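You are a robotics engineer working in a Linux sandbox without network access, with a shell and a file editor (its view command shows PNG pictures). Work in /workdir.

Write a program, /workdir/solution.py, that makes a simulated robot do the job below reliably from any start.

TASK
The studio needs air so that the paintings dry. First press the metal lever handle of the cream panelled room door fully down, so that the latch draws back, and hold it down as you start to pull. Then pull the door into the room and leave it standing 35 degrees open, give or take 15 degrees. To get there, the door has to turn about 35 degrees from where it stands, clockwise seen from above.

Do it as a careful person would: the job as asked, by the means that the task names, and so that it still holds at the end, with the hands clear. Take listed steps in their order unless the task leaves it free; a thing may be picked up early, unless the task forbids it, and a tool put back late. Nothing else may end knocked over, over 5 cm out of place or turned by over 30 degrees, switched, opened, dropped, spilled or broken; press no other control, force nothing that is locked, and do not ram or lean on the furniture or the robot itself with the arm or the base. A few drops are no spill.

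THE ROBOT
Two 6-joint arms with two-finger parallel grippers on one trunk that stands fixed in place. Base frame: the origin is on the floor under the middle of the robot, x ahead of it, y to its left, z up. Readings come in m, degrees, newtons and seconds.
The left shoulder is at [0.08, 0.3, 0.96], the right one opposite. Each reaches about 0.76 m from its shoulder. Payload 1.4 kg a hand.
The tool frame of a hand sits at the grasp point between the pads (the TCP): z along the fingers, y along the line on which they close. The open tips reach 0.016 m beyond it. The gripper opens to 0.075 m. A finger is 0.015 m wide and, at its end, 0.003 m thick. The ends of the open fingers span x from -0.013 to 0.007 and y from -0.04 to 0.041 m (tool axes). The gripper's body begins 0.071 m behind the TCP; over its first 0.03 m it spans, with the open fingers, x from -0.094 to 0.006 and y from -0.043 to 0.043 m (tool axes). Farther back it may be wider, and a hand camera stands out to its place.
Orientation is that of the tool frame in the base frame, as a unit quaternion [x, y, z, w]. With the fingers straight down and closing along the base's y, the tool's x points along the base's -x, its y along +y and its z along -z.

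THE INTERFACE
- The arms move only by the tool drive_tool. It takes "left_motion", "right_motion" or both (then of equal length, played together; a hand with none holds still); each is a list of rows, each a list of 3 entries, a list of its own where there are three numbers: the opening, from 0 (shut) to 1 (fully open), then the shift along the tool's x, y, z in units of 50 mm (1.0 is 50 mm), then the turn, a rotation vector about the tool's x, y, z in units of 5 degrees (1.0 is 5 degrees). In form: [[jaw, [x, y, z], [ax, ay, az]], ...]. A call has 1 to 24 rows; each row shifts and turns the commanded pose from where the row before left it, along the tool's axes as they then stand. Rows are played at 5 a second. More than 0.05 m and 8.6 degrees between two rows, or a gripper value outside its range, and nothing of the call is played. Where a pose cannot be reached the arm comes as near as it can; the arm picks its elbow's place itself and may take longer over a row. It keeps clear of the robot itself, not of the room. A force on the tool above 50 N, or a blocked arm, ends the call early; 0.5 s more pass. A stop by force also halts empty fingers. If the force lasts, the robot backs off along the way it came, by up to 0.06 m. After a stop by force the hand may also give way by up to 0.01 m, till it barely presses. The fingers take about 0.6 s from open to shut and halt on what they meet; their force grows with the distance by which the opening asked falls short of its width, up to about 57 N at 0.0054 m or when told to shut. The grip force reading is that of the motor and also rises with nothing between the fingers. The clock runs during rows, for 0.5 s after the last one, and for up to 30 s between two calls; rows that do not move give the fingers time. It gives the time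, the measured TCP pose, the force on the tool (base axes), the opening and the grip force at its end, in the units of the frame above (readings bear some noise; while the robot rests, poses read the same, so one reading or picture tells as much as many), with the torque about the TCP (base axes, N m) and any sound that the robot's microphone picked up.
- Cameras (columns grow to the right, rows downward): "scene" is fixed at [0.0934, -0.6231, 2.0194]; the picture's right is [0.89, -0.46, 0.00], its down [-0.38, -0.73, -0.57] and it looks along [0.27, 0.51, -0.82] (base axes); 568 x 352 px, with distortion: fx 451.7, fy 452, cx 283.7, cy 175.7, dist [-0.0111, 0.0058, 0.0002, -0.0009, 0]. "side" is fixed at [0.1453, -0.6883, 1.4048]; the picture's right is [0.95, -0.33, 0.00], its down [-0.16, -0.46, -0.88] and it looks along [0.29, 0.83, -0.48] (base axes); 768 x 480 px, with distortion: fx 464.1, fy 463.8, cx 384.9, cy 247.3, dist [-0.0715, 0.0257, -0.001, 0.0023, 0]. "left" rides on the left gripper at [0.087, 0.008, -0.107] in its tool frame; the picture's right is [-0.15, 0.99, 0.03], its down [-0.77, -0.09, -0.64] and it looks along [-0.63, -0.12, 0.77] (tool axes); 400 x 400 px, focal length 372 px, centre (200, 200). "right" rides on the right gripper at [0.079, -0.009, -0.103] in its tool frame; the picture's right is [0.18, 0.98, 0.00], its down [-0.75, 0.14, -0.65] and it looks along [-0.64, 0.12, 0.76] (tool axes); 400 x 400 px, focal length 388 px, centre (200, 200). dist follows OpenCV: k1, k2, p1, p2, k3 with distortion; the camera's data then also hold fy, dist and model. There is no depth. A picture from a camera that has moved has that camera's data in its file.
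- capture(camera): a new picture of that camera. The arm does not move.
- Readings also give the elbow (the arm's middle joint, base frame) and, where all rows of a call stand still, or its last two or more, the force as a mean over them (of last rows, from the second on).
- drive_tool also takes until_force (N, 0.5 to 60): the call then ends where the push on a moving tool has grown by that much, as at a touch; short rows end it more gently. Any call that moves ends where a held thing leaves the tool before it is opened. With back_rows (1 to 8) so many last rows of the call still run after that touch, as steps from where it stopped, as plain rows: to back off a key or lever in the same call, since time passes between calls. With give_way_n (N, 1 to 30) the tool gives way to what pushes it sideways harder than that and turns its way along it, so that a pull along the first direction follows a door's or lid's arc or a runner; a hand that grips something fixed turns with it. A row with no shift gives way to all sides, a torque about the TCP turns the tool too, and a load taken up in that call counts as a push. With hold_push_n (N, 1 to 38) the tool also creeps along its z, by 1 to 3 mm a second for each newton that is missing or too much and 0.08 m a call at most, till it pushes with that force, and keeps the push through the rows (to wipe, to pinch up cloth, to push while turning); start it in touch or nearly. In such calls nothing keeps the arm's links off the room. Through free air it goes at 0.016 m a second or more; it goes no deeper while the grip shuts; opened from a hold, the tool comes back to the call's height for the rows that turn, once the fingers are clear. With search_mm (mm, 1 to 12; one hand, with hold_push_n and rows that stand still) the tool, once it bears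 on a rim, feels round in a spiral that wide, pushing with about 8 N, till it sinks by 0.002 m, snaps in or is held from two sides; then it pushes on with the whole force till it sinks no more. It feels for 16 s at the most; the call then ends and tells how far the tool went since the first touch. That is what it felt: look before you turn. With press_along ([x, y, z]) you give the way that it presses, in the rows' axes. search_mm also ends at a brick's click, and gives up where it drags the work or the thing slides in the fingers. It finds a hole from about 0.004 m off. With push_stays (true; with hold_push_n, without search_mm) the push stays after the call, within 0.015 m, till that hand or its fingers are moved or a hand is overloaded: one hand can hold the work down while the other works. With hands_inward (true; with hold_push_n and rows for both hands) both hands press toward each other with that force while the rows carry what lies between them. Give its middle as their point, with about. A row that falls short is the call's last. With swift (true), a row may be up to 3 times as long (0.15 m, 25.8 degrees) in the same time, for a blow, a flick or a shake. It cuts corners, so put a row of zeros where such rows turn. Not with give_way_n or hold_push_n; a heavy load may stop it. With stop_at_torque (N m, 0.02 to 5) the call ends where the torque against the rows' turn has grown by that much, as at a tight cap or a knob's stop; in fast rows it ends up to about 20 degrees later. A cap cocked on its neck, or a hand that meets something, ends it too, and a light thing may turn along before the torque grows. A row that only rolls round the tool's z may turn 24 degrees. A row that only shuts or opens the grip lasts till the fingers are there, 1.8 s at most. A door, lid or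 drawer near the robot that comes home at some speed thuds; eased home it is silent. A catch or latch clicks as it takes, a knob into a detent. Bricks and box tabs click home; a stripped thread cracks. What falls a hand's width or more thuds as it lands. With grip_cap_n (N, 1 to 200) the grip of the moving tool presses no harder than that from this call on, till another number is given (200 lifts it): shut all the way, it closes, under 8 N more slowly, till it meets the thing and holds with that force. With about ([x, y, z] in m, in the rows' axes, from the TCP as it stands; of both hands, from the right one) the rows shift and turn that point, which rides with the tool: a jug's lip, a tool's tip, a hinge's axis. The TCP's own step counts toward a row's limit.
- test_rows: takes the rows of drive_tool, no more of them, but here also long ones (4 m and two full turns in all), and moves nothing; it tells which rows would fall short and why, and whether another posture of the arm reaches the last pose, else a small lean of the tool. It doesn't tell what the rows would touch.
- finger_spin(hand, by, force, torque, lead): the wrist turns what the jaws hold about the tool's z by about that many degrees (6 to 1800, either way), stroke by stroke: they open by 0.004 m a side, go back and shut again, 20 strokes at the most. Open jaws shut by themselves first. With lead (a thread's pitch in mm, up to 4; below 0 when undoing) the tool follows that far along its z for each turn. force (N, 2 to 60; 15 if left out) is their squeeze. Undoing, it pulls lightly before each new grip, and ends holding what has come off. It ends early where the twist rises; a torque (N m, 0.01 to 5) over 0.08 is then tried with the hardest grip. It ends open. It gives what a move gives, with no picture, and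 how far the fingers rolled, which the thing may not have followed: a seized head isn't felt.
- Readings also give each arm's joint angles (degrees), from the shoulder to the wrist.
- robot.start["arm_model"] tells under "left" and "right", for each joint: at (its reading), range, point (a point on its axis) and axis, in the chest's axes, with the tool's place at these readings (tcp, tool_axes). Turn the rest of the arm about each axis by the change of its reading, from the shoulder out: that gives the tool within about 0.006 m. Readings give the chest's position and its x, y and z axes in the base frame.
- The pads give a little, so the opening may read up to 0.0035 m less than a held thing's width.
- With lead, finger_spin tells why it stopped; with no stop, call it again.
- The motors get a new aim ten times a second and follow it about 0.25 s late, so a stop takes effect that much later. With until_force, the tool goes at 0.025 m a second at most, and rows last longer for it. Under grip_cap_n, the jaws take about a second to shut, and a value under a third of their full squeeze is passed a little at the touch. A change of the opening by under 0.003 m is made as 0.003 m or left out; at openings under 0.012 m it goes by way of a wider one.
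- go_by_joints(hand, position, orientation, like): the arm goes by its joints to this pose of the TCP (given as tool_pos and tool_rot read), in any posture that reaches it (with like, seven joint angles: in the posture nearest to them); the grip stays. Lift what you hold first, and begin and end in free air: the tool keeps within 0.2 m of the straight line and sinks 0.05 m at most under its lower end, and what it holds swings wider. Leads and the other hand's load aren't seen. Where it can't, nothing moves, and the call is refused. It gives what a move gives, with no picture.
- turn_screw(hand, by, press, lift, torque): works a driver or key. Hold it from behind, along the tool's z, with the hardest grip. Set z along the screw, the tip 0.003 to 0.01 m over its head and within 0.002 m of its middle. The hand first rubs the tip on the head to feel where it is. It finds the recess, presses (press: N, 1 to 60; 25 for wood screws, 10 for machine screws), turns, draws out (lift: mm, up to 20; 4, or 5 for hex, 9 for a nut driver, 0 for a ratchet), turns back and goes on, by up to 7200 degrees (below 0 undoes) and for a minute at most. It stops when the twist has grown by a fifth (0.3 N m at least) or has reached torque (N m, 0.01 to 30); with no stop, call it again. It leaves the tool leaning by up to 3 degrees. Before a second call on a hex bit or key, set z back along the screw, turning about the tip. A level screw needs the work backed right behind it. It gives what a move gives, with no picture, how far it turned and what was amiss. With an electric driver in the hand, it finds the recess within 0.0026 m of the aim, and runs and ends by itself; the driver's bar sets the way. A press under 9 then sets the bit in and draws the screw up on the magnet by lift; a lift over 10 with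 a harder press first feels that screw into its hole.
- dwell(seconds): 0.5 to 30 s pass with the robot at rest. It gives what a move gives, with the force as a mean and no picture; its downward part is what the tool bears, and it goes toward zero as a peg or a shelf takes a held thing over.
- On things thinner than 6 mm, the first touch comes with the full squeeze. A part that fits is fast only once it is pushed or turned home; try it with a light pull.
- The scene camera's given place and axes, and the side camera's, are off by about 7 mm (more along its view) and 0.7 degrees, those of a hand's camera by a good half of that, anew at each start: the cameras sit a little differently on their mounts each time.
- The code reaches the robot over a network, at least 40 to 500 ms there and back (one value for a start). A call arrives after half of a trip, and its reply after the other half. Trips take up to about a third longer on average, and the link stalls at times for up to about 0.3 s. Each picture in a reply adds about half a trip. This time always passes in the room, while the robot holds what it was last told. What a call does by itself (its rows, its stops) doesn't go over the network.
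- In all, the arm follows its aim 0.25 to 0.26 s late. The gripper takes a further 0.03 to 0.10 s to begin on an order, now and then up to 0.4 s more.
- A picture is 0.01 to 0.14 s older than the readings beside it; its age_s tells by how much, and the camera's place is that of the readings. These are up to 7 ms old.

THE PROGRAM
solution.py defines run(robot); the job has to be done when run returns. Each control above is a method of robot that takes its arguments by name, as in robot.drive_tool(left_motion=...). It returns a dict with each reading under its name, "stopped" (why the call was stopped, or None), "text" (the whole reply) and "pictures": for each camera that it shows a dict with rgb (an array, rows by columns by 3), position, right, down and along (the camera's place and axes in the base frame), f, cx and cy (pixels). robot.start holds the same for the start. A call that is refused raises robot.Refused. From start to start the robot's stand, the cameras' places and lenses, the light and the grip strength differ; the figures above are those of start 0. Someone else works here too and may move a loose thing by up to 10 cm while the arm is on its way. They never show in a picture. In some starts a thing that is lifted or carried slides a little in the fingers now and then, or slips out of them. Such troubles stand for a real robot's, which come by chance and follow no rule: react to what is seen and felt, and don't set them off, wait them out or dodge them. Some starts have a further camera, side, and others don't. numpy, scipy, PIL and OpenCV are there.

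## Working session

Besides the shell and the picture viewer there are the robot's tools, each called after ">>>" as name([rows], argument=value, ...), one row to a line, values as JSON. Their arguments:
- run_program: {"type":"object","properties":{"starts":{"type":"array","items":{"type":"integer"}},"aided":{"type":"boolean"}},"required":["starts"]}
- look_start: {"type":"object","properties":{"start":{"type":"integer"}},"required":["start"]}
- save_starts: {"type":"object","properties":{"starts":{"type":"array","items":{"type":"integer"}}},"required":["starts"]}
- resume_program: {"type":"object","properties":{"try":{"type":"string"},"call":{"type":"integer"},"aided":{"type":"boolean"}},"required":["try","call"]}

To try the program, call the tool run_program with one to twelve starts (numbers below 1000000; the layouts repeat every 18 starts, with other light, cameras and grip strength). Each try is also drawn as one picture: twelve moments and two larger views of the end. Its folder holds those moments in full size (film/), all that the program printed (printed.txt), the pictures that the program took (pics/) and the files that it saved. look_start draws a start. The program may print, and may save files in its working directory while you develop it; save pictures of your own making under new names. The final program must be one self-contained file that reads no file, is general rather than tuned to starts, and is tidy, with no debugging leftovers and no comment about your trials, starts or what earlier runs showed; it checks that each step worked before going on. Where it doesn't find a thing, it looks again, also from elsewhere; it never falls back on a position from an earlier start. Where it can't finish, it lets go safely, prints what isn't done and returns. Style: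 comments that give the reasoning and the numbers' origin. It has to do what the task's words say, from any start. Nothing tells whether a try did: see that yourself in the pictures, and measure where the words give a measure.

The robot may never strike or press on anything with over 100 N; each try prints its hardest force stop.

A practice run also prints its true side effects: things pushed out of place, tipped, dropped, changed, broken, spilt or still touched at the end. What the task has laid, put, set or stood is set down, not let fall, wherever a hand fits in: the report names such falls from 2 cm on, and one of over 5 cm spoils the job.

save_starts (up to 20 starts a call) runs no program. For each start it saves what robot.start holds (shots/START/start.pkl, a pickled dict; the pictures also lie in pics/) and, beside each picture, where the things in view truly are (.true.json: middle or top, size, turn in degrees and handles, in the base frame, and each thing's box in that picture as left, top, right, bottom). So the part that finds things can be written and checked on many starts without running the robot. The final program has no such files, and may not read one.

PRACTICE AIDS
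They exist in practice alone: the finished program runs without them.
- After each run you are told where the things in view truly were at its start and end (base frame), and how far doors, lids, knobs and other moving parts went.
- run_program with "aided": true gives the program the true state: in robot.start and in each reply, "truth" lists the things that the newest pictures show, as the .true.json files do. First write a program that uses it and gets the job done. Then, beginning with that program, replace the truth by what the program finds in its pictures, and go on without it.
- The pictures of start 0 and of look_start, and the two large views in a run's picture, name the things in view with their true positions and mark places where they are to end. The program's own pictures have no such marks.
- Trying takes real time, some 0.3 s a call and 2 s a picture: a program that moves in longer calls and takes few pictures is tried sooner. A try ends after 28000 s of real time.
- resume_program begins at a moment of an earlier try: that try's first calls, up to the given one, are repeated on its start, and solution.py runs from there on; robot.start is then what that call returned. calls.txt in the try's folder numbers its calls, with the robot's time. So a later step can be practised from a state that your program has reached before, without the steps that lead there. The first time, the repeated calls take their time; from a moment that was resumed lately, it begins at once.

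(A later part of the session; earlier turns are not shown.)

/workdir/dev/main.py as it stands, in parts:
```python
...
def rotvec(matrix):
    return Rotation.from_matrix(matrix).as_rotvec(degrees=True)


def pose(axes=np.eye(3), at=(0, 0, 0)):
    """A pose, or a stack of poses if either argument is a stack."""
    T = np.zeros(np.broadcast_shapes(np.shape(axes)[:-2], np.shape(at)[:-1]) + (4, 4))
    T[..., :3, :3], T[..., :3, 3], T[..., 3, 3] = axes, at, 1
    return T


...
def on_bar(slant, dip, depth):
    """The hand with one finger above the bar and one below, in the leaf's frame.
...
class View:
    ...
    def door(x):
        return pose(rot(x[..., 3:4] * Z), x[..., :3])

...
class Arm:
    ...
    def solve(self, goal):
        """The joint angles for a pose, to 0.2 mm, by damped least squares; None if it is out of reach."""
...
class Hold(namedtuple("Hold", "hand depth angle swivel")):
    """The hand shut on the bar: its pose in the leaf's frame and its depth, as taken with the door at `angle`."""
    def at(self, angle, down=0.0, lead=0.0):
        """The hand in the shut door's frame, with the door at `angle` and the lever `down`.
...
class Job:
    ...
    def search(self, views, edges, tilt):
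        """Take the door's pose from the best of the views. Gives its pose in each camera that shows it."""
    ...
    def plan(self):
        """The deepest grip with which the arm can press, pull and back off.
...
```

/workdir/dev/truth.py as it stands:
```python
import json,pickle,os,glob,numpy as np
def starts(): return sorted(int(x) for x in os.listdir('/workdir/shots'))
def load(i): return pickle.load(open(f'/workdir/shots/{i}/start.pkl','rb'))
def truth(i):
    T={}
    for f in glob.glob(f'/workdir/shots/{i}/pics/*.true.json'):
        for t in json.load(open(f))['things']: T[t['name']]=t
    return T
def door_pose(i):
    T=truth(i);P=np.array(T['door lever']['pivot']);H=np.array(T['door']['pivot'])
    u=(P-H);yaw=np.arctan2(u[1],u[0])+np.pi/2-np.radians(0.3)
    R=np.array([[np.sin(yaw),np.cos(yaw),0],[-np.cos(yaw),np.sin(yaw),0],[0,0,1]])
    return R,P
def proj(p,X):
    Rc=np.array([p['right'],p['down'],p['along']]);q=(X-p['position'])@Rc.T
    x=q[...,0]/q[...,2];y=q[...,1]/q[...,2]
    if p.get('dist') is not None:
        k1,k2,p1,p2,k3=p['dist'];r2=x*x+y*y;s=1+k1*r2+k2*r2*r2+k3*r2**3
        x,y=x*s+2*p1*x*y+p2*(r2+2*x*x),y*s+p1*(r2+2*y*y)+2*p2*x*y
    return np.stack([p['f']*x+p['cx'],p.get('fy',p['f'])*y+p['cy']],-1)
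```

```bash
cd /workdir && sed -n 420,860p dev/main.py
```

```text
        for posture in postures:
            count = int(np.abs(posture - last).max() / 4.5) + 2
            path += [self.forward(joints)[0] for joints in np.linspace(last, posture, count)[1:]]
            last = posture
        self.move(path, 1, step=0.04, turn=8)  # a little under the limits of a row
        if np.abs(self.joints - last).max() > 10:  # far more than friction explains
            raise Setback(f"the {self.side} arm did not get to its posture")

    def go_to(self, goal):
        joints = self.solve(goal)
        if joints is None:
            raise Setback("the place to look from is out of reach")
        self.swing_to(joints)
        # Rows are relative to a command that can't be read. One absolute move makes it known.
        self.send(self.robot.go_by_joints, hand=self.side, position=goal[:3, 3].tolist(),
                  orientation=Rotation.from_matrix(goal[:3, :3]).as_quat().tolist(),
                  like=np.insert(joints, 2, 0).tolist())
        self.command = goal


# ---------------------------------------------------------------- the job

# The soft arm presses only as far as its command leads it. The lead is a roll of the hand, which
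# gives about 0.1 N m a degree through the grip, together with a drop.
LEAD = 12.0  # for a spring of about 12 N at the bar
LEAD_STEP = 6.0
LEAD_MOST = 42.0  # for the stiffest lever, 32 N, although the jaws then yield a little
DROP = 0.0015  # for each degree of lead: the way that HOLD goes in a degree of the lever

BAR_HELD = (0.011, 0.024)  # the opening on the 16 mm bar: the pads give 3.5 mm, and a tilted bar reads wider
CLEAR = 0.09  # backing off so far from the deepest grip leaves 0.05 m between fingertips and bar
# Places to look from: a turn from the grip's slant, which brings the plate to the picture's middle,
# the distance from the bar, and the doubt about the hand's place. The first doubt is a fixed camera's
# error and the arm's together; the later looks stand farther back and search more widely.
VIEWPOINTS = ((20, 0.10, 0.012), (10, 0.13, 0.02), (25, 0.16, 0.025))

Grip = namedtuple("Grip", "slant dip depth swivel goal")


class Hold(namedtuple("Hold", "hand depth angle swivel")):
    """The hand shut on the bar: its pose in the leaf's frame and its depth, as taken with the door at `angle`."""

    def at(self, angle, down=0.0, lead=0.0):
        """The hand in the shut door's frame, with the door at `angle` and the lever `down`.

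        The hand need not turn with the door: the round bar swivels between the pads, by `swivel`
        degrees for each of the door's, which keeps the wrist in range as the arm folds.
        """
        swivel = turn_about(-self.depth * Z, self.swivel * (angle - self.angle) * Y)
        return swung(angle) @ pose(rot(-down * Y), -DROP * lead * Z) @ self.hand @ swivel @ pose(rot(-lead * Z))

    def angles(self, hand):
        """The door's angle and the lever's, from the held point's place about hinge and spindle.

        The hand's roll would not do for the lever, as it goes on growing when the jaws yield.
        """
        x, y, z = backed(hand, self.depth)[:3, 3] - HINGE
        _, y0, z0 = backed(self.hand, self.depth)[:3, 3] - HINGE
        along = np.sqrt(x * x + y * y - y0 * y0)
        return np.degrees([np.arctan2(y0, along) - np.arctan2(y, x), np.arctan2(z0 - z, -HINGE[0] - along)])


class Job:
    def __init__(self, robot):
        self.robot = robot
        self.arms = [Arm(robot, "right"), Arm(robot, "left")]
        self.arm = None  # the one that works
        self.door = None  # the shut door's pose; once the hand has looked, in that arm's readings
        self.bias = np.eye(4)  # the turn from the hand as it truly is to the hand as it reads
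        self.watchers = {}  # the shut door's pose in each fixed camera that has found it
        self.angle = self.down = 0.0  # how far the door is open and the lever pressed
        self.at_lever = False  # whether the fingers may be round the bar
        self.pressing = False  # whether they hold it down
        self.hold = None

    def view(self, camera):
        return View(self.robot.capture(camera=camera)["pictures"][camera])

    def leaf(self):
        return self.door @ swung(self.angle)

    def aim(self, slant, dip, depth):
        return self.leaf() @ on_bar(slant, dip, depth) @ self.bias

    def search(self, views, edges, tilt):
        """Take the door's pose from the best of the views. Gives its pose in each camera that shows it."""
        found, best = {}, 0
        for camera, view in views.items():
            share, door, in_camera = find_door(view, edges, tilt)
            if share > RECOGNISED:
                found[camera] = in_camera
                if share > best:
                    best, self.door = share, door
        return found

    def find(self):
        """Ask the fixed cameras; failing that, ask again with the arms drawn in, and then the hands' cameras.

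        A fixed camera is off by 0.7 degrees in all, or 0.4 about one axis; a hand by about 3.
        """
        pictures = self.robot.start["pictures"]
        fixed = [camera for camera in ("scene", "side") if camera in pictures]
        self.watchers = self.search({c: View(pictures[c]) for c in fixed}, LEAF_FAR + FRAME_FAR, 0.4)
        if self.door is None:
            for arm in self.arms:
                arm.swing_to(Arm.LOOKOUT)
            self.watchers = self.search({c: self.view(c) for c in fixed}, LEAF_FAR + FRAME_FAR, 0.4)
        if self.door is None:
            self.search({arm.side: arm.view() for arm in self.arms}, LEVER_NEAR + LEAF_NEAR + FRAME_NEAR, 3.0)
        if self.door is None:
            raise Setback("no camera finds the door")

    def plan(self):
        """The deepest grip with which the arm can press, pull and back off.

        The fingers taper, so a deep grip bears more twist; at 0.015 m their tips are still 0.027 m
        from the leaf. Slant and dip put the hand in line with a far-reaching arm, and a greater dip
        lifts the wrist of a folded one. Where it can't fold far enough even so, the goal comes down
        a little, well within the task's margin. A grip that seems to fall short is still worth a
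        closer look, for cameras and readings may be off by 0.025 m.
        """
        arm, door, angle = self.arm, self.door, self.angle
        for depth in np.arange(0.015, -0.035, -0.002):
            holds = {(slant, dip): Hold(on_bar(slant, dip, depth) @ self.bias, depth, angle, 0.0)
                     for slant, dip in product((15, 20, 25, 30, 10, 35, 0), (6, 3, 10, 14))}
            holds = {key: hold for key, hold in holds.items()
                     if arm.reaches(door @ hold.at(angle, LEVER_TRAVEL, LEAD + LEAD_STEP), door @ hold.at(angle))}
            for goal, key, swivel in product((GOAL, GOAL - 3, GOAL - 6), holds, (0.2, 0.4, 0.6, 0.8, 1.0)):
                hold = holds[key]._replace(swivel=swivel)
                end = door @ hold.at(goal)
                if arm.reaches(backed(end, CLEAR), end, door @ hold.at(HOLD_DOWN, LEVER_TRAVEL, LEAD)):
                    return Grip(*key, depth, swivel, goal)
        raise Setback("the lever is out of reach")

    def choose_arm(self):
        """Take the arm that faces the door more squarely through its swing, and park the other."""
        def skew(arm):
            lines = [HOLD - (inv(self.door @ swung(a)) @ np.r_[arm.points[0], 1])[:3] for a in (0.0, GOAL)]
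            return max(abs(np.arctan2(x, y)) for x, y, _ in lines)

        self.arm, other = sorted(self.arms, key=skew)
        try:
            self.plan()
        except Setback:
            self.arm, other = other, self.arm
            self.plan()
        other.swing_to(Arm.TUCKED, Arm.PARKED)

    def see(self, edges, shift, turn):
        """The hand's true pose in the leaf's frame; it may be about `shift` and `turn` from where it reads."""
        arm = self.arm
        if self.angle < 1:  # the frame is of use only while the leaf is in it
            edges = edges + FRAME_NEAR
        hand, share = see_hand(arm.view(), arm.pose, inv(self.leaf()) @ arm.pose @ inv(self.bias), edges,
                               np.repeat([shift, turn], 3))
        if share < RECOGNISED:
            raise Setback("the hand's camera does not find the handle")
        return hand

    def look(self, shift, turn):
        """Move the door's pose, and set the bias, so that the arm's readings agree with the hand's picture."""
        seen = self.leaf() @ self.see(LEVER_NEAR + LEAF_NEAR, shift, turn)
        self.bias = pose(seen[:3, :3].T @ self.arm.pose[:3, :3])
        self.door = pose(at=self.arm.pose[:3, 3] - seen[:3, 3]) @ self.door

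    def grasp(self, turn, distance, doubt):
        """Close in on the bar and shut on it. Gives the angle to which the door can be swung with this grip.

        The readings' error shifts with the posture, by some millimetres and a degree or two from
        one stage to the next, so the hand looks at each of them.
        """
        arm = self.arm
        grip = self.plan()
        arm.go_to(self.aim(grip.slant - turn, grip.dip, -distance))
        self.look(doubt, 2.5)
        grip = self.plan()
        arm.move([self.aim(grip.slant, grip.dip, -0.05)], 1)  # the fingertips stop 0.026 m before the bar
        self.at_lever = True
        for _ in range(2):  # once to get round the bar, once to correct
            self.look(0.007, 1.5)
            grip = self.plan()
            arm.move([self.aim(grip.slant, grip.dip, grip.depth)], 1, step=0.008)
        arm.move([arm.command] * 2, 0)
        if not BAR_HELD[0] < arm.opening < BAR_HELD[1]:
            raise Setback("the fingers did not shut on the bar")
        self.look(0.005, 2.0)
        hand = inv(self.leaf()) @ arm.pose
        depth = (hand[1, 3] - HOLD[1]) / hand[1, 2]
        # The bar's axis has to lie 6 mm within the fingertips, and the grip as far within the bar's end.
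        if depth < -0.01 or abs(backed(hand, depth)[0, 3] - HOLD[0]) > 0.02:
            raise Setback("the bar is badly placed between the fingers")
        self.hold = Hold(hand, depth, self.angle, grip.swivel)
        return grip.goal

    def carry(self, states, step=0.015):
        """Take the held bar through states (door's angle, lever's angle, lead), and feel where it has got to."""
        arm = self.arm
        try:
            arm.move([self.door @ self.hold.at(*state) for state in states], 0, step=step, turn=5)
        finally:
            self.angle, self.down = self.hold.angles(inv(self.door) @ arm.pose)
        if arm.opening < BAR_HELD[0]:
            raise Setback("the bar slipped out of the fingers")

    def press(self):
        """Press the lever till it yields no more and is seen to be down. Gives the lead that holds it there."""
        angle = self.hold.angle
        self.pressing = True
        self.carry(np.linspace((angle, 0, 0), (angle, LEVER_TRAVEL, LEAD), 17)[1:])
        for lead in np.arange(LEAD + LEAD_STEP, LEAD_MOST + 1, LEAD_STEP):
            before = self.down
            self.carry([(angle, LEVER_TRAVEL, lead)])
            if self.down - before < LEAD_STEP / 4:  # a lever that is still free follows about half of a step
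                # Friction can stall the arm too, and the joints' play shifts the readings, so the
                # picture decides. It is good to 3 mm, which is 2 degrees of the lever.
                _, down = self.hold.angles(swung(self.angle) @ self.see(LEAF_NEAR, 0.005, 2.5) @ self.bias)
                if down > LEVER_TRAVEL - 2:
                    return lead
        raise Setback("the lever did not go down to its stop")

    def unlatch(self, lead):
        """Start the pull with the lever held down: slowly and only 2 degrees (22 mm), in case the latch still holds."""
        angle = self.hold.angle
        self.carry([(angle + 1, LEVER_TRAVEL, lead), (angle + 2, LEVER_TRAVEL, lead)], step=0.004)
        if self.angle < angle + 0.7:  # 8 mm, well beyond the play of a latch
            raise Setback("the door does not follow the pull")
        self.carry([(a, LEVER_TRAVEL, lead) for a in np.linspace(angle + 3, HOLD_DOWN, 8)])
        if self.angle < UNLATCHED:
            raise Setback("the door did not come clear of its frame")
        self.ease_up(HOLD_DOWN, LEVER_TRAVEL, lead)

    def ease_up(self, angle, down, lead):
        """Let the lever rise over 10 s, ever more slowly, rather than have it spring back."""
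        self.carry([(angle, part * down, part * lead) for part in np.linspace(1, 0, 49)[1:] ** 2])
        self.pressing = False

    def swing(self, goal):
        """Swing the door in one call of 24 rows, gently at both ends, so that it neither tugs at the grip nor runs on."""
        ease = (1 - np.cos(np.linspace(0, np.pi, 25)[1:])) / 2
        self.carry([(self.angle + part * (goal - self.angle), 0, 0) for part in ease], step=0.03)

    def let_go(self):
        """Bring the lever up if it is still held down, open, and back off along the fingers."""
        arm = self.arm
        if not self.at_lever:
            return
        try:
            if self.pressing and arm.opening > BAR_HELD[0]:
                self.ease_up(self.angle, self.down, 0)
        finally:
            self.pressing = False
            arm.move([arm.command] * 2, 1)
            if arm.opening < 2 * BAR_HELD[1]:
                raise Setback("the fingers did not open")
            arm.move([backed(arm.command, CLEAR)], 1, step=0.01)
            self.at_lever = False

    def measure(self):
        """See how far the door stands open: in a fixed camera, or else by the leaf's distance from the hand.

        Gives whether it was seen.
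        """
        for camera, shut in self.watchers.items():
            angle, share = see_swing(self.view(camera), shut)
            if share > RECOGNISED:
                self.angle = angle
                return True
        try:
            nearer = self.see(LEVER_NEAR + LEAF_NEAR, 0.02, 2.5)[1, 3] - (inv(self.leaf()) @ self.arm.pose)[1, 3]
        except Setback:
            return False
        self.angle += np.degrees(nearer / (HOLD[0] - HINGE[0]))
        return True

    def do(self):
        """The whole job. After a setback the hand lets go and begins anew, from another place to look from."""
        self.find()
        self.choose_arm()
        for viewpoint in 2 * VIEWPOINTS:
            try:
                goal = self.grasp(*viewpoint)
                if self.angle < UNLATCHED:
                    self.unlatch(self.press())
                self.swing(goal)
                self.let_go()
            except Setback as setback:
                print(f"Setback: {setback}.")
                self.let_go()
            if self.measure() and abs(self.angle - GOAL) <= GOAL_MARGIN:
                return
        raise Setback("the door was not seen to stand open as asked")


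def run(robot):
    job = Job(robot)
    try:
        job.do()
        print(f"Done: the door stands {job.angle:.0f} degrees open and the hands are clear.")
    except (Setback, robot.Refused) as setback:
        print(f"Not done: {setback}. The door was last known to stand {job.angle:.0f} degrees open, of {GOAL:.0f}.")
```

```bash
cd /workdir && cat dev/wrap.py; echo ------; cat dev/t_mc.py; echo ------; cat dev/t_yaw.py; ls runs | tail -30
```

```text
# ======== development wrapper ========
import pickle as _pk, time as _time, sys as _sys
np.set_printoptions(precision=1, suppress=True, linewidth=200)
_run, _see_hand, _see_swing, _find_door, _SEEN, _SW = run, see_hand, see_swing, find_door, [], []
_truth = {}
def see_hand(*a):
    out = _see_hand(*a)
    _SEEN.append((a[0].lens, a[0].free, a[1:], out, dict(_truth)))
    d = inv(a[2]) @ out[0]
    print('  see: tcp', out[0][:3, 3] * 1e3, 'vs expected', d[:3, 3] * 1e3, rotvec(d[:3, :3]), 'share', np.round(out[-1], 2))
    return out
def see_swing(v, shut):
    out = _see_swing(v, shut); _SW.append((v.lens, shut, out)); print('  swing: %.1f share %.2f' % out); return out
def find_door(*a):
    out = _find_door(*a); print('  find: share %.2f' % out[0], out[1][:3, 3] * 1e3, rotvec(out[1][:3, :3])[2:]); return out
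_plan = Job.plan
def _plan2(self, *a):
    t = _time.process_time(); p = _plan(self, *a)
    print('  plan', self.arm.side, p and [round(float(x), 3) for x in p], '%.1fs' % (_time.process_time() - t))
    return p
Job.plan = _plan2
_note = Arm.note
def _note2(self, r):
    _note(self, r); s = self.side
    if not hasattr(self, 'command'): return
    f = _sys._getframe(1); names = []
    while f: names.append(f.f_code.co_name); f = f.f_back
    names = [n for n in names if n in Job.__dict__ and n not in ('carry', 'do')]
    _truth.update({t['name']: t.get('now') for t in r.get('truth', [])})
    print(names[:1], r['t'], 'err', 1e3 * (self.pose[:3, 3] - self.command[:3, 3]), rotvec(self.command[:3, :3].T @ self.pose[:3, :3]), 'q', np.round(self.joints).astype(int), 'F', r[s + '_ft_force'], 'M %.2f' % norm(r[s + '_wrist_torque']), 'o', self.opening, list(_truth.values()),
          [l for l in r['text'].split('\n') if 'short' in l or 'sound' in l or 'stop' in l or 'heard' in l] or '', file=_F)
    for l in r['text'].split('\n'):
        if 'short' in l or 'sound' in l or 'stopped' in l or 'heard' in l: print('  !', names[:1], l[:200])
Arm.note = _note2
_carry = Job.carry
def _carry2(self, states, **k):
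    _carry(self, states, **k)
    print('  state', np.array(states[-1]), 'felt lever %.1f door %.1f' % (self.down, self.angle), 'true', list(_truth.values()), 'o', self.arm.opening)
Job.carry = _carry2
_angles = Hold.angles
def _angles2(self, h):
    o = _angles(self, h)
    if _sys._getframe(1).f_code.co_name == 'press': print('  SEEN lever %.1f' % o[1], 'true', list(_truth.values()))
    return o
Hold.angles = _angles2
def run(robot):
    global _F
    _F = open('moves.txt', 'w')
    try:
        _run(robot)
    finally:
        _F.close()
        _pk.dump((_SEEN, _SW), open('seen.pkl', 'wb'))
------
import sys,time;sys.path.insert(0,'dev')
from truth import *
import main as S
np.set_printoptions(precision=0,suppress=True,linewidth=200)
class R: pass
rng=np.random.default_rng(1)
for i in map(int,sys.argv[1].split(',')):
    r=R();r.start=load(i);j=S.Job(r);j.arm=j.arms[i in(7,10)];o=[];tm=0
    for k in range(int(sys.argv[2])):
        j.door=S.pose(at=rng.normal(size=3)*[.008,.012,.014])@S.pose(*door_pose(i));j.bias=S.pose(S.rot(rng.normal(size=3)*[2,2,3]));t=time.time()
        try: g=j.plan(S.SHALLOWEST);o.append('%d/%d/%d/%d'%(g.slant,g.dip,round(g.depth*1e3),g.goal))
        except S.Setback: o.append('NONE')
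        tm=max(tm,time.time()-t)
    print(i,'%.1fs'%tm,*o)
------
import sys,time;sys.path.insert(0,'dev')
from truth import *
import main as S
class R: pass
r=R();r.start=load(0)
for yaw in (-30,-45,-60,-70,-80,-90,-105,-120):
    o=[]
    for x,y in ((.62,0),(.68,0),(.72,.1),(.72,-.1),(.75,0),(.7,.2),(.7,-.2)):
        j=S.Job(r)
        for a in j.arms: a.swing_to=lambda *a:None
        Rr=S.rot(yaw*S.Z);j.door=S.pose(Rr,np.array([x,y,1.02])-Rr@S.HOLD)
        try:
            j.choose_arm();g=j.plan();o.append('%s %d/%d/%d/%d v%s'%(j.arm.side[0],g.slant,g.dip,round(g.depth*1e3),g.goal,''.join(str(int(j.arm.reaches(j.aim(g.slant-t,g.dip,-d)))) for t,d,_ in S.VIEWPOINTS)))
        except S.Setback: o.append('NONE')
    print(yaw,*['%-20s'%a for a in o],flush=True)
009_start12
009_start13
009_start14
009_start16
009_start18
009_start2
009_start24
009_start4
009_start5
009_start9
010_start1
010_start14
010_start2
010_start21
010_start34
010_start7
011_start1008
011_start1009
011_start1010
011_start1011
011_start1012
011_start1013
011_start1014
011_start1015
011_start1016
011_start1017
011_start1018
011_start1019
012_start1016
012_start1019
```

```bash
cd /workdir && ls runs/011_start1016; cat runs/011_start1016/printed.txt; cat runs/011_start1016/calls.txt | cut -c1-400 | head -40; cat runs/012_start1016/printed.txt; cat runs/012_start1016/moves.txt
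```

```text
calls.txt
film
film.png
pics
printed.txt
solution.py
Setback: the right arm did not finish a move (stopped in row 12 (right hand): the force on the tool passed its limit at 69 N (the readings are from after the stop); the commanded pose is now the measured one).
Done: the door stands 34 degrees open and the hands are clear.
1 12.7 s drive_tool
2 18.2 s drive_tool
3 19.3 s go_by_joints
4 19.6 s capture
5 23.0 s drive_tool
6 23.3 s capture
7 26.9 s drive_tool
8 27.3 s capture
9 29.9 s drive_tool
10 31.5 s drive_tool
11 31.9 s capture
12 35.8 s drive_tool
13 41.4 s drive_tool
14 47.0 s drive_tool
15 48.0 s drive_tool
16 49.7 s drive_tool
17 52.5 s drive_tool
18 52.9 s capture
19 55.8 s drive_tool
20 56.9 s go_by_joints
21 57.2 s capture
22 60.6 s drive_tool
23 60.9 s capture
24 64.4 s drive_tool
25 64.7 s capture
26 67.3 s drive_tool
27 69.0 s drive_tool
28 69.3 s capture
29 74.2 s drive_tool
30 75.4 s drive_tool
31 75.7 s capture
32 78.6 s drive_tool
33 81.0 s drive_tool
34 86.7 s drive_tool
35 92.2 s drive_tool
36 97.9 s drive_tool
37 99.5 s drive_tool
38 102.3 s drive_tool
39 102.7 s capture
  find: share 0.74 [ 814.5   81.4 1042.2] [-40.3]
  find: share 0.64 [ 823.7   78.  1024.3] [-40.3]
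  plan right [30.0, 3.0, 0.011, 0.8, 35.0] 0.4s
  plan right [30.0, 3.0, 0.011, 0.8, 35.0] 0.4s
  see: tcp [-107.3 -161.2   11.8] vs expected [ 0.   6.5 -2.9] [ 1.9  2.  -3.9] share 0.73
  plan right [25.0, 6.0, 0.009, 0.8, 35.0] 0.5s
  see: tcp [-109.6 -102.9    7. ] vs expected [ 0.7 -1.5  3.2] [ 0.   0.3 -1.2] share 0.71
  plan right [25.0, 6.0, 0.011, 0.8, 35.0] 0.4s
  see: tcp [-88.7 -52.6  -5.7] vs expected [ 3.  -3.1 -5.1] [-0.   1.4  0.6] share 0.66
  plan right [20.0, 3.0, 0.005, 0.8, 35.0] 0.8s
  see: tcp [-92.8 -49.4   0.6] vs expected [2.6 1.5 1.9] [ 0.5 -0.8 -0.3] share 0.76
  state [ 0. 40. 12.] felt lever 37.4 door 0.0 true [40.0, 0.2] o 0.0155
  state [ 0. 40. 18.] felt lever 37.6 door 0.0 true [40.0, 0.3] o 0.0162
  see: tcp [-69.9 -44.3 -56.1] vs expected [-2.7 -3.2  7.2] [-0.3  0.7  0.8] share 0.71
  SEEN lever 39.0 true [40.0, 0.3]
  state [ 2. 40. 18.] felt lever 37.8 door 1.8 true [40.0, 1.6] o 0.0165
  state [10. 40. 18.] felt lever 38.9 door 9.6 true [40.0, 9.1] o 0.0175
  state [10.  0.  0.] felt lever 2.4 door 10.0 true [1.6, 9.5] o 0.0153
  state [35.  0.  0.] felt lever 2.4 door 34.6 true [0.1, 33.7] o 0.0153
  swing: 33.7 share 0.71
Done: the door stands 34 degrees open and the hands are clear.
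['choose_arm'] 12.8 err [1.3 3.2 0.5] [ 0.3  0.4 -0.1] q [ 79  -8 103  85  90  -1] F [-0.2, 4.1, -2.6] M 0.04 o 0.075 [-0.0, 0.0] 
['grasp'] 18.3 err [-2.  -3.3  3.1] [ 0.3 -0.5 -0. ] q [ 22  42  82 -31  73  81] F [-9.7, -2.8, 0.2] M 0.02 o 0.075 [-0.0, 0.0] 
['grasp'] 19.3 err [-0.6 -2.9  1.1] [ 0.3 -0.3 -0. ] q [ 22  42  82 -31  73  81] F [-5.5, -2.3, 0.7] M 0.05 o 0.075 [-0.0, 0.0] 
['grasp'] 22.9 err [-1.3 -2.4  5.2] [-0.7 -0.  -0.1] q [ 30  50  69 -27  97  83] F [-10.5, -7.1, 0.1] M 0.11 o 0.075 [-0.0, 0.0] 
['grasp'] 26.9 err [ 0.4 -1.2 -0.5] [ 0.1  0.1 -0.3] q [29 74 24 -5 97 84] F [-10.9, -6.0, -1.4] M 0.12 o 0.075 [-0.0, 0.0] 
['grasp'] 30.2 err [-0.8  1.4 -2.9] [ 0.6  0.1 -0.3] q [28 75 26 -9 92 85] F [-4.2, -2.3, 0.5] M 0.15 o 0.075 [-0.0, 0.0] 
['grasp'] 31.8 err [-1.3  2.5  0.9] [-0.5  0.2 -0.1] q [ 28  75  26 -11  92  85] F [-0.2, -0.1, -0.8] M 0.03 o 0.0153 [0.7, 0.0] 
['press'] 37.0 err [-2.3  1.3 21.3] [ 0.8 -0.9  9.7] q [ 27  88  19 -32  87  46] F [-2.8, -2.5, 5.3] M 1.77 o 0.0155 [40.0, 0.2] 
['press'] 38.2 err [-3.8  2.9 28.5] [-0.3 -1.7 13.9] q [ 27  90  16 -33  87  44] F [-1.5, -2.2, 5.3] M 2.47 o 0.0162 [40.0, 0.3] 
['unlatch'] 41.2 err [-3.   4.8 27.6] [-0.6 -3.1 13.7] q [ 27  76  46 -49  88  44] F [10.1, 3.9, 1.9] M 2.35 o 0.0165 [40.0, 1.6] 
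['unlatch'] 43.6 err [ 1.7  4.2 27.2] [ 1.5 -6.4 12. ] q [ 27  54  90 -68  94  40] F [8.1, 9.8, 0.7] M 2.60 o 0.0175 [40.0, 9.1] 
['ease_up'] 49.3 err [  1.4  -0.7 -25.7] [ -2.6  -1.7 -15. ] q [ 27  44  91 -47  94  70] F [4.5, 5.3, -0.2] M 0.66 o 0.0153 [15.7, 9.5] 
['ease_up'] 54.9 err [-0.6  1.5 -4.2] [ 0.2 -0.4 -1.2] q [ 27  41  90 -40  93  84] F [-1.2, -0.4, 0.4] M 0.49 o 0.0153 [1.6, 9.5] 
['swing'] 60.5 err [ 5.2 -3.1 -4.1] [ 1.3 -1.5  1.1] q [ 36 -13 158 -51 108  88] F [5.9, 7.0, -0.4] M 0.98 o 0.0153 [0.1, 33.7] 
['let_go'] 62.1 err [ 0.5 -0.6 -1.4] [ 0.4 -0.3  0.1] q [ 36 -14 158 -52 107  87] F [2.1, 2.4, 0.5] M 0.12 o 0.0749 [-0.0, 33.7] 
['let_go'] 64.9 err [2.  1.3 3.5] [-0.7  0.1  0.2] q [ 46 -46 170 -32 116  87] F [3.0, 1.8, 0.5] M 0.15 o 0.0749 [-0.0, 33.7] 
```

```bash
cd /workdir && cat dev/truth.py; python -c "
import pickle;s=pickle.load(open('shots/0/start.pkl','rb'));import pprint;pprint.pprint(s['arm_model']['right'])"
```

```text
import json,pickle,os,glob,numpy as np
def starts(): return sorted(int(x) for x in os.listdir('/workdir/shots'))
def load(i): return pickle.load(open(f'/workdir/shots/{i}/start.pkl','rb'))
def truth(i):
    T={}
    for f in glob.glob(f'/workdir/shots/{i}/pics/*.true.json'):
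        for t in json.load(open(f))['things']: T[t['name']]=t
    return T
def door_pose(i):
    T=truth(i);P=np.array(T['door lever']['pivot']);H=np.array(T['door']['pivot'])
    u=(P-H);yaw=np.arctan2(u[1],u[0])+np.pi/2-np.radians(0.3)
    R=np.array([[np.sin(yaw),np.cos(yaw),0],[-np.cos(yaw),np.sin(yaw),0],[0,0,1]])
    return R,P
def proj(p,X):
    Rc=np.array([p['right'],p['down'],p['along']]);q=(X-p['position'])@Rc.T
    x=q[...,0]/q[...,2];y=q[...,1]/q[...,2]
    if p.get('dist') is not None:
        k1,k2,p1,p2,k3=p['dist'];r2=x*x+y*y;s=1+k1*r2+k2*r2*r2+k3*r2**3
        x,y=x*s+2*p1*x*y+p2*(r2+2*x*x),y*s+p1*(r2+2*y*y)+2*p2*x*y
    return np.stack([p['f']*x+p['cx'],p.get('fy',p['f'])*y+p['cy']],-1)
{'at': [-0.29, 26.79, 0.0, 93.38, 60.0, 89.56, -0.22],
 'axis': [[0.0, 0.0, 1.0],
          [0.0051, 1.0, 0.0],
          [0.0, 0.0, 0.0],
          [0.0051, 1.0, 0.0],
          [0.0051, 1.0, 0.0],
          [-1.0, 0.0051, 0.0029],
          [-0.0029, 0.0076, -1.0]],
 'point': [[0.06, -0.3, -0.0409],
           [0.08, -0.3001, 0.0],
           [0.08, -0.3001, 0.0],
           [0.199, -0.3007, 0.2357],
           [0.441, -0.3019, 0.1644],
           [0.4802, -0.3022, 0.0903],
           [0.4406, -0.3017, 0.0551]],
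 'range': [[-148.0, 173.0],
           [-88.0, 118.0],
           [0.0, 0.0],
           [2.0, 175.0],
           [-88.0, 88.0],
           [2.0, 178.0],
           [-118.0, 118.0]],
 'slides': [False, False, False, False, False, False, False],
 'tcp': [0.3963, -0.3006, -0.0758],
 'tool_axes': [[-1.0, 0.0013, 0.0029],
               [0.0013, 1.0, 0.0076],
               [-0.0029, 0.0076, -1.0]]}
```

```bash
cd /workdir && for d in runs/*; do n=${d##*start}; l=$((n%18)); p=$(grep -h "plan " $d/printed.txt 2>/dev/null | tail -1); [ -n "$p" ] && echo "L$l $d $p"; done | sort -V | grep -E "^L(0|1|7|8|16|17) "; sed -i 's/j.plan(S.SHALLOWEST)/j.plan()/' dev/t_mc.py; sed -i 's/^rng=/S.Arm.LOW[2]=int(sys.argv[3])\nrng=/' dev/t_mc.py; nproc; for low in 19 25 30; do (OMP_NUM_THREADS=1 python dev/t_mc.py 0,1,7,8,16,17 12 $low > /tmp/mc$low.txt &) ; done; sleep 150; tail /tmp/mc19.txt /tmp/mc25.txt /tmp/mc30.txt
```

```text
L0 runs/008_start18   plan right [25.0, 3.0, -0.001, 0.8, 35.0] 1.2s
L0 runs/009_start18   plan right [25.0, 3.0, -0.001, 0.8, 35.0] 1.4s
L1 runs/005_start1   plan right (20, 3, 0.015, 0.8) 0.0s
L1 runs/007_start1   plan right [20.0, 3.0, 0.015, 0.8, 35.0] 0.0s
L1 runs/010_start1   plan right [20.0, 3.0, 0.007, 0.8, 35.0] 0.7s
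L7 runs/005_start7   plan left (30, 6, 0.007, 0.4) 0.6s
L7 runs/007_start7   plan left [30.0, 6.0, 0.007, 0.4, 35.0] 0.6s
L7 runs/010_start7   plan left [15.0, 3.0, 0.015, 0.2, 35.0] 0.1s
L8 runs/008_start26   plan right [20.0, 3.0, 0.015, 0.6, 35.0] 0.0s
L8 runs/012_start1016   plan right [20.0, 3.0, 0.005, 0.8, 35.0] 0.8s
L16 runs/007_start16   plan right [25.0, 3.0, 0.009, 1.0, 35.0] 0.5s
L16 runs/009_start16   plan right [25.0, 3.0, 0.009, 1.0, 35.0] 0.6s
L16 runs/010_start34   plan right [20.0, 3.0, -0.001, 0.8, 35.0] 1.3s
L17 runs/008_start35   plan right [20.0, 3.0, 0.009, 0.6, 35.0] 0.5s
2
==> /tmp/mc19.txt <==
0 2.1s 25/6/1/35 25/3/9/35 25/3/15/35 25/6/15/35 15/6/15/35 30/3/-1/35 15/6/15/35 25/3/15/35 25/3/-1/35 25/3/9/35 20/6/7/35 25/6/3/35
1 2.8s 25/3/9/35 20/3/11/35 25/6/-3/35 25/3/-1/35 20/6/7/35 25/3/3/35 20/6/-7/35 20/6/7/35 25/6/3/35 20/6/13/35 15/3/7/35 20/3/13/35
7 4.0s 30/6/5/35 35/14/3/35 25/6/15/35 30/3/15/35 30/6/15/35 20/10/15/35 35/3/11/35 25/6/15/35 35/10/-11/35 35/3/1/35 25/6/15/35 35/10/5/35
8 2.2s 25/6/13/35 20/6/11/35 20/3/15/35 20/3/3/35 30/6/9/35 20/3/15/35 20/3/9/35 20/6/5/35 25/3/15/35 20/3/9/35 25/6/1/35 25/3/7/35
16 2.9s 20/3/15/35 30/3/5/35 25/6/13/35 25/3/-3/35 20/6/15/35 20/3/11/35 25/6/15/35 25/3/-1/35 20/6/-5/35 20/3/15/35 25/6/7/35 25/3/3/35
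17 1.7s 25/6/3/35 30/3/15/35 25/10/9/35 25/3/15/35 20/3/15/35 20/3/5/35 20/3/11/35 25/6/5/35 20/6/11/35 25/3/15/35 25/3/15/35 30/3/11/35

==> /tmp/mc25.txt <==
0 2.6s 25/6/-1/35 25/3/7/35 25/3/13/35 25/3/15/35 15/6/15/35 30/3/-3/35 15/3/15/35 25/3/13/35 25/3/-3/35 25/3/7/35 20/6/5/35 25/6/1/35
1 3.1s 25/3/7/35 20/3/9/35 25/6/-5/35 25/3/-3/35 20/6/5/35 25/3/1/35 20/6/-9/35 20/6/5/35 25/6/1/35 20/6/11/35 15/3/5/35 20/3/11/35
7 3.4s 30/6/3/35 35/14/1/35 25/6/15/35 35/3/15/35 30/6/13/35 20/10/15/35 35/3/9/35 30/10/15/35 35/10/-13/35 35/3/-1/35 30/6/15/35 35/10/3/35
8 2.3s 25/6/11/35 20/6/9/35 20/3/15/35 20/3/1/35 30/6/7/35 20/3/13/35 20/3/7/35 20/6/3/35 25/3/13/35 20/3/7/35 25/6/-1/35 25/3/5/35
16 2.7s 20/3/15/35 30/3/3/35 25/6/11/35 25/3/-5/35 20/3/15/35 20/3/9/35 25/6/13/35 25/3/-3/35 20/6/-7/35 25/3/15/35 25/6/5/35 25/3/1/35
17 1.8s 25/6/1/35 30/3/13/35 25/10/7/35 25/3/13/35 20/3/15/35 20/3/3/35 20/3/9/35 25/6/3/35 20/6/9/35 25/3/13/35 25/3/13/35 30/3/9/35

==> /tmp/mc30.txt <==
0 2.5s 25/6/-3/35 25/3/5/35 25/3/11/35 25/3/11/35 15/6/15/35 30/3/-5/35 20/3/15/35 25/3/11/35 25/3/-5/35 20/3/3/35 20/6/1/35 20/3/-3/35
1 3.4s 20/3/3/35 20/3/5/35 20/6/-9/35 20/3/-7/35 20/6/3/35 25/3/-1/35 20/6/-11/35 20/6/1/35 25/6/-3/35 20/6/7/35 20/6/3/35 20/3/7/35
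7 4.0s 30/6/1/35 35/14/-1/35 30/6/15/35 35/3/13/35 30/6/11/35 25/6/15/35 35/3/5/35 30/10/13/35 35/10/-15/35 35/3/-3/35 30/6/13/35 35/10/1/35
8 2.5s 25/6/7/35 20/6/5/35 25/3/15/35 25/6/-1/35 30/6/3/35 20/3/9/35 20/3/5/35 20/3/1/35 25/3/11/35 25/3/5/35 25/6/-3/35 20/3/1/35
16 2.6s 25/3/15/35 25/3/-1/35 20/3/7/35 25/3/-9/35 20/3/11/35 20/3/7/35 25/6/11/35 20/3/-7/35 15/6/-11/35 30/3/15/35 25/6/1/35 25/3/-3/35
17 1.4s 20/6/-3/35 35/3/11/35 25/10/5/35 25/3/11/35 25/3/15/35 20/3/-1/35 15/3/5/35 25/6/-1/35 20/6/5/35 25/3/11/35 20/3/9/35 25/3/5/35
```

```bash
cd /workdir && cp solution.py /tmp/solution_debug_backup.py && cat > solution.py <<'EOF'
def run(robot):
    print(robot.start["text"][:1500])
EOF
echo ok
```

```text
ok
```

>>> resume_program(try="011_start1016", call=10)

```text
start 1016: the program ran to its end; ended at 32 s after 0 calls; force stops 0; side effects: panel door lever is still touched; picture: runs/013_start1016/film.png
truly, at the start (base frame, m): door lever middle [0.8, 0.121, 1.024], turned to -0.0 degrees (shut 0.0, open 40.0); door middle [0.58, 0.308, 1.002], turned to 0.0 degrees (shut 0.0, open 100.0)
truly, at the end (base frame, m): door lever middle [0.8, 0.121, 1.024], turned to -0.0 degrees (shut 0.0, open 40.0); door middle [0.58, 0.308, 1.002], turned to 0.0 degrees (shut 0.0, open 100.0)
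truly, parts that move: door lever turns from 0 (shut) to 40 (open) degrees: -0 at the start, -0 to -0 on the way, -0 at the end; door turns from 0 (shut) to 100 (open) degrees: 0 at the start, 0 to 0 on the way, 0 at the end
t: 31.5
left_tool_pos: [0.0937, 0.1179, 1.0209]
left_tool_rot: [0.641, 0.768, -0.001, -0.001]
left_ft_force: [0.2, 3.9, -2.2]
left_mean force: [0.55, 2.77, -1.76]
left_wrist_torque: [0.0, 0.04, -0.04]
left_opening: 0.075
left_grasp_force: 0.1
left_joint angles: [79.4, -8.7, 0.0, 103.3, 85.4, 89.8, -0.3]
left_elbow: [0.0561, 0.3201, 1.221]
right_tool_pos: [0.7208, 0.0962, 1.0434]
right_tool_rot: [0.374, 0.619, 0.548, 0.42]
right_ft_force: [-2.6, -2.2, 0.0]
right_mean force: [-1.82, -1.49, 0.01]
right_wrist_torque: [0.12, -0.11, -0.04]
right_opening: 0.0155
right_grasp_force: 51.3
right_joint angles: [29.5, 76.1, 0.0, 19.5, -2.8, 98.1, 84.0]
right_elbow: [0.3, -0.1641, 1.0243]
right joints allow a turn about the tool's z of: [30.0, -10.0]
chest position: [-0.0, 0.0001, 0.96]
chest axes: [[1.0, 0.0, 0.0], [0.0, 1.0, 0.0], [0.0, 0.0, 1.0]]
```

>>> resume_program(try="011_start1016", call=12)

```text
start 1016: the program ran to its end; ended at 36 s after 0 calls; force stops 1, the hardest at 69 N; side effects: panel door lever is still touched; picture: runs/014_start1016/film.png
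truly, at the start (base frame, m): door lever middle [0.8, 0.121, 1.024], turned to -0.0 degrees (shut 0.0, open 40.0); door middle [0.58, 0.308, 1.002], turned to 0.0 degrees (shut 0.0, open 100.0)
truly, at the end (base frame, m): door lever middle [0.806, 0.117, 1.001], turned to 34.8 degrees (shut 0.0, open 40.0); door middle [0.58, 0.308, 1.002], turned to -0.0 degrees (shut 0.0, open 100.0)
truly, parts that move: door lever turns from 0 (shut) to 40 (open) degrees: -0 at the start, -0 to 34.8 on the way, 34.8 at the end; door turns from 0 (shut) to 100 (open) degrees: 0 at the start, 0 to 0 on the way, -0 at the end
t: 35.8
left_tool_pos: [0.0939, 0.1181, 1.0209]
left_tool_rot: [0.641, 0.768, -0.001, -0.001]
left_ft_force: [0.1, 1.1, -0.5]
left_wrist_torque: [0.01, 0.02, -0.03]
left_opening: 0.075
left_grasp_force: 0.1
left_joint angles: [79.3, -8.7, 0.0, 103.3, 85.4, 89.8, -0.3]
left_elbow: [0.056, 0.32, 1.2209]
right_tool_pos: [0.7254, 0.0902, 0.9928]
right_tool_rot: [0.149, 0.657, 0.462, 0.577]
right_ft_force: [-1.9, -1.9, 1.0]
right_wrist_torque: [-0.52, 0.26, -0.37]
right_opening: 0.0157
right_grasp_force: 51.2
right_joint angles: [28.3, 76.3, 0.0, 33.0, -24.7, 92.4, 51.2]
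right_elbow: [0.303, -0.1692, 1.0221]
right joints allow a turn about the tool's z of: [60.0, -90.0]
chest position: [-0.0005, -0.0003, 0.9601]
chest axes: [[1.0, 0.0001, 0.0008], [-0.0001, 1.0, 0.0004], [-0.0008, -0.0004, 1.0]]
stops so far: 1, the hardest at 69 N
stopped in row 12 (right hand): the force on the tool passed its limit at 69 N (the readings are from after the stop); the commanded pose is now the measured one
```

```bash
cd /workdir && cp dev/main.py solution.py; cat > dev/t_press.py <<'EOF'
import re,glob,sys,numpy as np
rows=[]
for f in sorted(glob.glob('runs/%s/moves.txt'%(sys.argv[1] if len(sys.argv)>1 else '*'))):
    L=open(f).read().split('\n');n=int(f.split('start')[1].split('/')[0])
    idx=[i for i,l in enumerate(L) if l.startswith("['press']")]
    if not idx: continue
    o=[]
    for i in [idx[0]-1]+idx[:3]:
        l=L[i];q=list(map(float,re.search(r'q \[([^\]]*)\]',l).group(1).split()));F=eval(re.search(r'F (\[[^\]]*\])',l).group(1))
        e=np.array(list(map(float,re.search(r'err \[([^\]]*)\]',l).group(1).split())))
        a=np.radians(q[0]);u=np.array([np.cos(a),np.sin(a),0])
        t=re.search(r' o [\d.]+ (\[[^\]]*\])',l).group(1)
        o.append('el %3d Fr %5.1f e %4.1f %-12s'%(q[2],u@F,u@e,t))
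    rows.append((int(o[0][3:6]),'L%-2d %-14s'%(n%18,f.split('/')[1]),' | '.join(o)))
for r in sorted(rows): print(*r[1:])
EOF
python dev/t_press.py
```

```text
L10 009_start10    el  15 Fr  -2.0 e -1.6 [0.2, -0.0]  | el  36 Fr  -6.4 e -1.5 [40.0, -0.0] | el  36 Fr -12.7 e -1.1 [40.0, -0.0]
L13 009_start13    el  17 Fr   0.3 e  0.5 [1.7, 0.0]   | el  39 Fr -11.8 e 14.5 [1.8, 0.1]   | el  31 Fr -13.8 e -0.4 [40.0, 0.0]  | el  32 Fr  11.7 e -0.9 [40.0, 0.1] 
L1  010_start1     el  21 Fr  -5.1 e -0.2 [-0.0, -0.0] | el  24 Fr -12.5 e -1.0 [40.0, 0.0]  | el  24 Fr  -8.7 e -1.0 [40.0, 0.0] 
L16 010_start34    el  21 Fr   7.2 e -0.2 [0.6, 0.0]   | el  27 Fr   2.1 e -0.5 [40.0, 0.1]  | el  26 Fr   0.4 e -0.4 [40.0, 0.1] 
L17 008_start35    el  21 Fr  -5.7 e -1.4 [-0.0, -0.0] | el  24 Fr  -1.3 e -1.6 [40.0, -0.0] | el  24 Fr  -4.4 e -1.6 [40.0, -0.0]
L7  010_start7     el  21 Fr  -3.6 e -2.0 [-0.0, -0.0] | el  24 Fr   0.2 e -0.8 [39.3, 0.0]  | el  24 Fr   1.4 e  0.8 [40.0, 0.1]  | el  31 Fr   0.4 e -0.4 [40.0, 2.2] 
L10 008_start28    el  22 Fr  -3.6 e -1.5 [-0.0, 0.0]  | el  35 Fr -14.4 e  0.1 [40.0, -0.0] | el  36 Fr   0.4 e  0.1 [40.0, -0.0]
L14 010_start14    el  22 Fr   3.0 e -0.0 [0.2, 0.0]   | el  32 Fr -13.7 e  0.2 [40.0, 0.5]  | el  32 Fr  -5.9 e  0.2 [40.0, 0.6] 
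L14 009_start14    el  23 Fr  -3.8 e -0.8 [-0.0, 0.0]  | el  31 Fr   3.8 e -0.4 [40.0, 0.6]  | el  30 Fr -14.5 e -0.1 [40.0, 0.6] 
L7  007_start7     el  23 Fr   1.1 e -1.1 [-0.0, -0.0] | el  23 Fr  -5.0 e -0.2 [39.5, 0.0]  | el  24 Fr   1.9 e -1.3 [40.0, 0.2] 
L8  008_start26    el  23 Fr  -5.7 e -0.9 [0.2, 0.0]   | el  23 Fr  -6.6 e -2.0 [40.0, 0.1]  | el  24 Fr   9.5 e -2.6 [40.0, 0.1] 
L0  008_start18    el  24 Fr  -8.0 e -1.4 [-0.0, 0.0]  | el  27 Fr -13.4 e -0.6 [38.2, 0.1]  | el  27 Fr  -6.3 e -0.3 [40.0, 0.2] 
L1  007_start1     el  24 Fr  -5.6 e -1.6 [-0.0, -0.0] | el  27 Fr   8.1 e -1.4 [40.0, 0.0]  | el  28 Fr  -9.4 e -1.6 [40.0, 0.0] 
L16 007_start16    el  24 Fr  -2.9 e -1.0 [-0.0, 0.0]  | el  28 Fr  -8.5 e -0.6 [39.3, 0.2]  | el  26 Fr  -9.9 e  0.2 [40.0, 0.1] 
L12 008_start30    el  25 Fr  -5.2 e -1.7 [-0.0, 0.0]  | el  32 Fr  -1.2 e  0.0 [39.9, 0.4]  | el  32 Fr  -7.4 e  0.1 [40.0, 0.4] 
L13 008_start31    el  25 Fr  -2.9 e -0.4 [-0.0, -0.0] | el  36 Fr -12.1 e -1.0 [40.0, -0.0] | el  36 Fr  -3.0 e -0.3 [40.0, -0.0]
L8  012_start1016  el  26 Fr  -0.2 e  0.0 [0.7, 0.0]   | el  19 Fr  -3.6 e -1.5 [40.0, 0.2]  | el  16 Fr  -2.3 e -2.1 [40.0, 0.3] 
L12 009_start12    el  28 Fr  -5.7 e -0.5 [-0.0, -0.0] | el  36 Fr -12.5 e  0.7 [40.0, 0.3]  | el  36 Fr -16.6 e  1.1 [40.0, 0.3] 
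L0  009_start18    el  34 Fr  -0.7 e -1.1 [-0.0, 0.0]  | el  34 Fr -13.6 e -0.4 [38.0, 0.0]  | el  34 Fr -10.1 e  0.2 [40.0, 0.1] 
L2  009_start2     el  42 Fr  -3.6 e -0.9 [-0.0, -0.0] | el  49 Fr  -2.1 e -0.7 [40.0, 0.0]  | el  50 Fr   9.7 e -0.4 [40.0, 0.0] 
L16 009_start16    el  44 Fr  -8.3 e -1.1 [-0.0, 0.0]  | el  45 Fr -12.8 e -0.5 [37.0, 0.0]  | el  44 Fr  -2.4 e -0.3 [39.8, 0.0]  | el  43 Fr  -0.5 e  0.1 [40.0, -0.0]
L2  008_start20    el  44 Fr  -3.7 e -1.3 [-0.0, 0.0]  | el  51 Fr  -2.8 e -1.1 [40.0, 0.1]  | el  51 Fr -12.4 e -0.5 [40.0, 0.1] 
L15 008_start33    el  45 Fr  -6.0 e -0.5 [-0.0, -0.0] | el  50 Fr  -3.0 e -0.1 [40.0, 0.2]  | el  50 Fr  -8.9 e  0.3 [40.0, 0.2] 
L2  010_start2     el  46 Fr   5.3 e  0.8 [-0.0, 0.1]  | el  50 Fr -15.5 e -0.8 [40.0, 0.2]  | el  50 Fr  -8.8 e -0.3 [40.0, 0.1]  | el  64 Fr  -7.9 e -0.5 [40.0, 1.8] 
L4  009_start4     el  49 Fr  -4.0 e -0.4 [-0.0, -0.0] | el  54 Fr  -8.4 e  0.3 [40.0, 0.1]  | el  53 Fr  -8.4 e  1.4 [40.0, 0.1] 
L3  010_start21    el  52 Fr  -4.7 e -1.6 [0.2, 0.0]   | el  59 Fr  -7.3 e -1.1 [40.0, 0.3]  | el  59 Fr  -0.6 e -0.8 [40.0, 0.2] 
L3  007_start3     el  55 Fr  -6.1 e -2.2 [-0.0, 0.0]  | el  62 Fr  -6.3 e -1.0 [39.7, 0.3]  | el  62 Fr  -5.2 e -0.2 [40.0, 0.2] 
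L4  008_start22    el  55 Fr  -3.1 e -1.3 [0.6, 0.0]   | el  60 Fr  -6.7 e  0.3 [40.0, 0.0]  | el  60 Fr  -8.4 e  0.5 [40.0, 0.0] 
L5  008_start23    el  58 Fr  -6.7 e -0.7 [0.5, -0.0]  | el  62 Fr  -5.3 e -1.3 [40.0, -0.0] | el  62 Fr -11.9 e -0.9 [40.0, -0.0]
L11 012_start1019  el  60 Fr  -5.8 e -2.0 [-0.0, 0.0]  | el  65 Fr  -8.4 e  0.1 [40.0, 0.2]  | el  65 Fr  -4.9 e  0.5 [40.0, 0.2] 
L9  009_start9     el  60 Fr  -6.2 e -2.1 [0.0, -0.0]  | el  64 Fr  -0.7 e -0.4 [40.0, 0.1]  | el  64 Fr -12.4 e -0.3 [40.0, 0.1] 
L9  008_start27    el  62 Fr  -6.8 e -1.4 [-0.0, -0.0] | el  64 Fr -11.1 e -0.3 [40.0, 0.0]  | el  64 Fr  -3.3 e  0.4 [40.0, -0.0]
L6  009_start24    el  69 Fr  -7.1 e -2.4 [0.5, -0.0]  | el  76 Fr -22.7 e -3.4 [40.0, -0.0] | el  76 Fr -27.3 e -3.4 [40.0, -0.0]
L6  008_start24    el  73 Fr  -4.5 e -1.9 [0.2, -0.0]  | el  76 Fr  -4.4 e -1.5 [40.0, 0.0]  | el  76 Fr  -6.6 e -1.3 [40.0, 0.0] 
```

```bash
cd /workdir && cat > dev/t_elbow.py <<'EOF'
import sys,time;sys.path.insert(0,'dev')
from truth import *
import main as S
np.set_printoptions(precision=0,suppress=True,linewidth=200)
class R: pass
def short(q): 
    d=np.radians(q[2]-13.8);return 1e3*(0.264+0.2523-np.sqrt(.264**2+.2523**2+2*.264*.2523*np.cos(d)))
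for i in range(18):
    r=R();r.start=load(i);j=S.Job(r);j.arm=j.arms[i in(7,10)]
    j.door=S.pose(*door_pose(i));g=j.plan()
    h=S.Hold(S.on_bar(g.slant,g.dip,g.depth-.012),g.depth-.012,0,g.swivel)
    o=[]
    for st in ((0,0),(20,0),(40,0),(40,12),(40,18),(40,30),(40,42)):
        q=j.arm.solve(j.door@h.at(0,*st));o.append('  -- ' if q is None else '%5.1f'%(short(q)-12))
    print('%2d'%i,'%2d/%2d/%3d'%(g.slant,g.dip,round(g.depth*1e3)),*o, 'yaw %.0f'%S.rotvec(j.door[:3,:3])[2])
EOF
OMP_NUM_THREADS=1 python dev/t_elbow.py; grep -h "state \[ *0\. 40\." runs/*/printed.txt | awk '{print $5}' | sort | uniq -c
```

```text
 0 25/ 3/  9   2.4   7.2   0.5   0.6   0.4  -0.8  -3.4 yaw -43
 1 20/ 3/  7   1.4   5.3   0.1   0.5   0.5  -0.3  -2.3 yaw -47
 2 15/ 6/ 15  14.0  20.9  19.7  21.3  22.0  22.7  22.5 yaw -43
 3 15/ 6/ 15  40.5  48.3  47.9  49.6  50.3  51.3  51.1 yaw -49
 4 15/ 6/ 15  32.1  38.4  37.7  38.3  38.4  37.8  36.3 yaw -47
 5 15/ 6/ 15  35.8  43.8  42.9  45.3  46.3  47.8  48.5 yaw -40
 6 15/ 6/ 15  47.6  53.9  52.8  53.4  53.6  53.4  52.0 yaw -47
 7 30/ 6/ 13   1.1   8.4  -1.7  -0.6  -0.4  -0.7  -2.4 yaw -86
 8 25/ 6/  7   0.0   7.6   2.5   2.8   2.7   1.7  -0.5 yaw -40
 9 15/ 6/ 15  40.9  47.6  45.7  47.2  47.8  48.4  48.1 yaw -42
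10 15/ 6/ 15   0.9   8.4   7.2   9.6  10.7  12.2  13.1 yaw -93
11 15/ 6/ 15  47.2  54.5  54.8  55.6  55.9  55.8  54.6 yaw -48
12 15/ 6/ 15   9.8  15.8  14.5  15.4  15.7  15.4  14.4 yaw -44
13 15/ 3/ 15   2.1   6.8   4.1   5.9   6.4   7.2   7.1 yaw -45
14 15/ 6/ 15   2.5   9.3   8.3   9.9  10.5  10.9  10.7 yaw -41
15 15/ 6/ 15  27.4  33.6  32.2  33.1  33.3  33.0  31.9 yaw -43
16 25/ 3/  7   2.0   7.4   1.2   1.5   1.3   0.2  -2.3 yaw -45
17 20/ 3/ 13   1.6   5.6   0.4   1.2   1.3   0.9  -0.7 yaw -42
     35 12.]
     35 18.]
      3 24.]
      2 30.]
      2 36.]
      2 42.]
```

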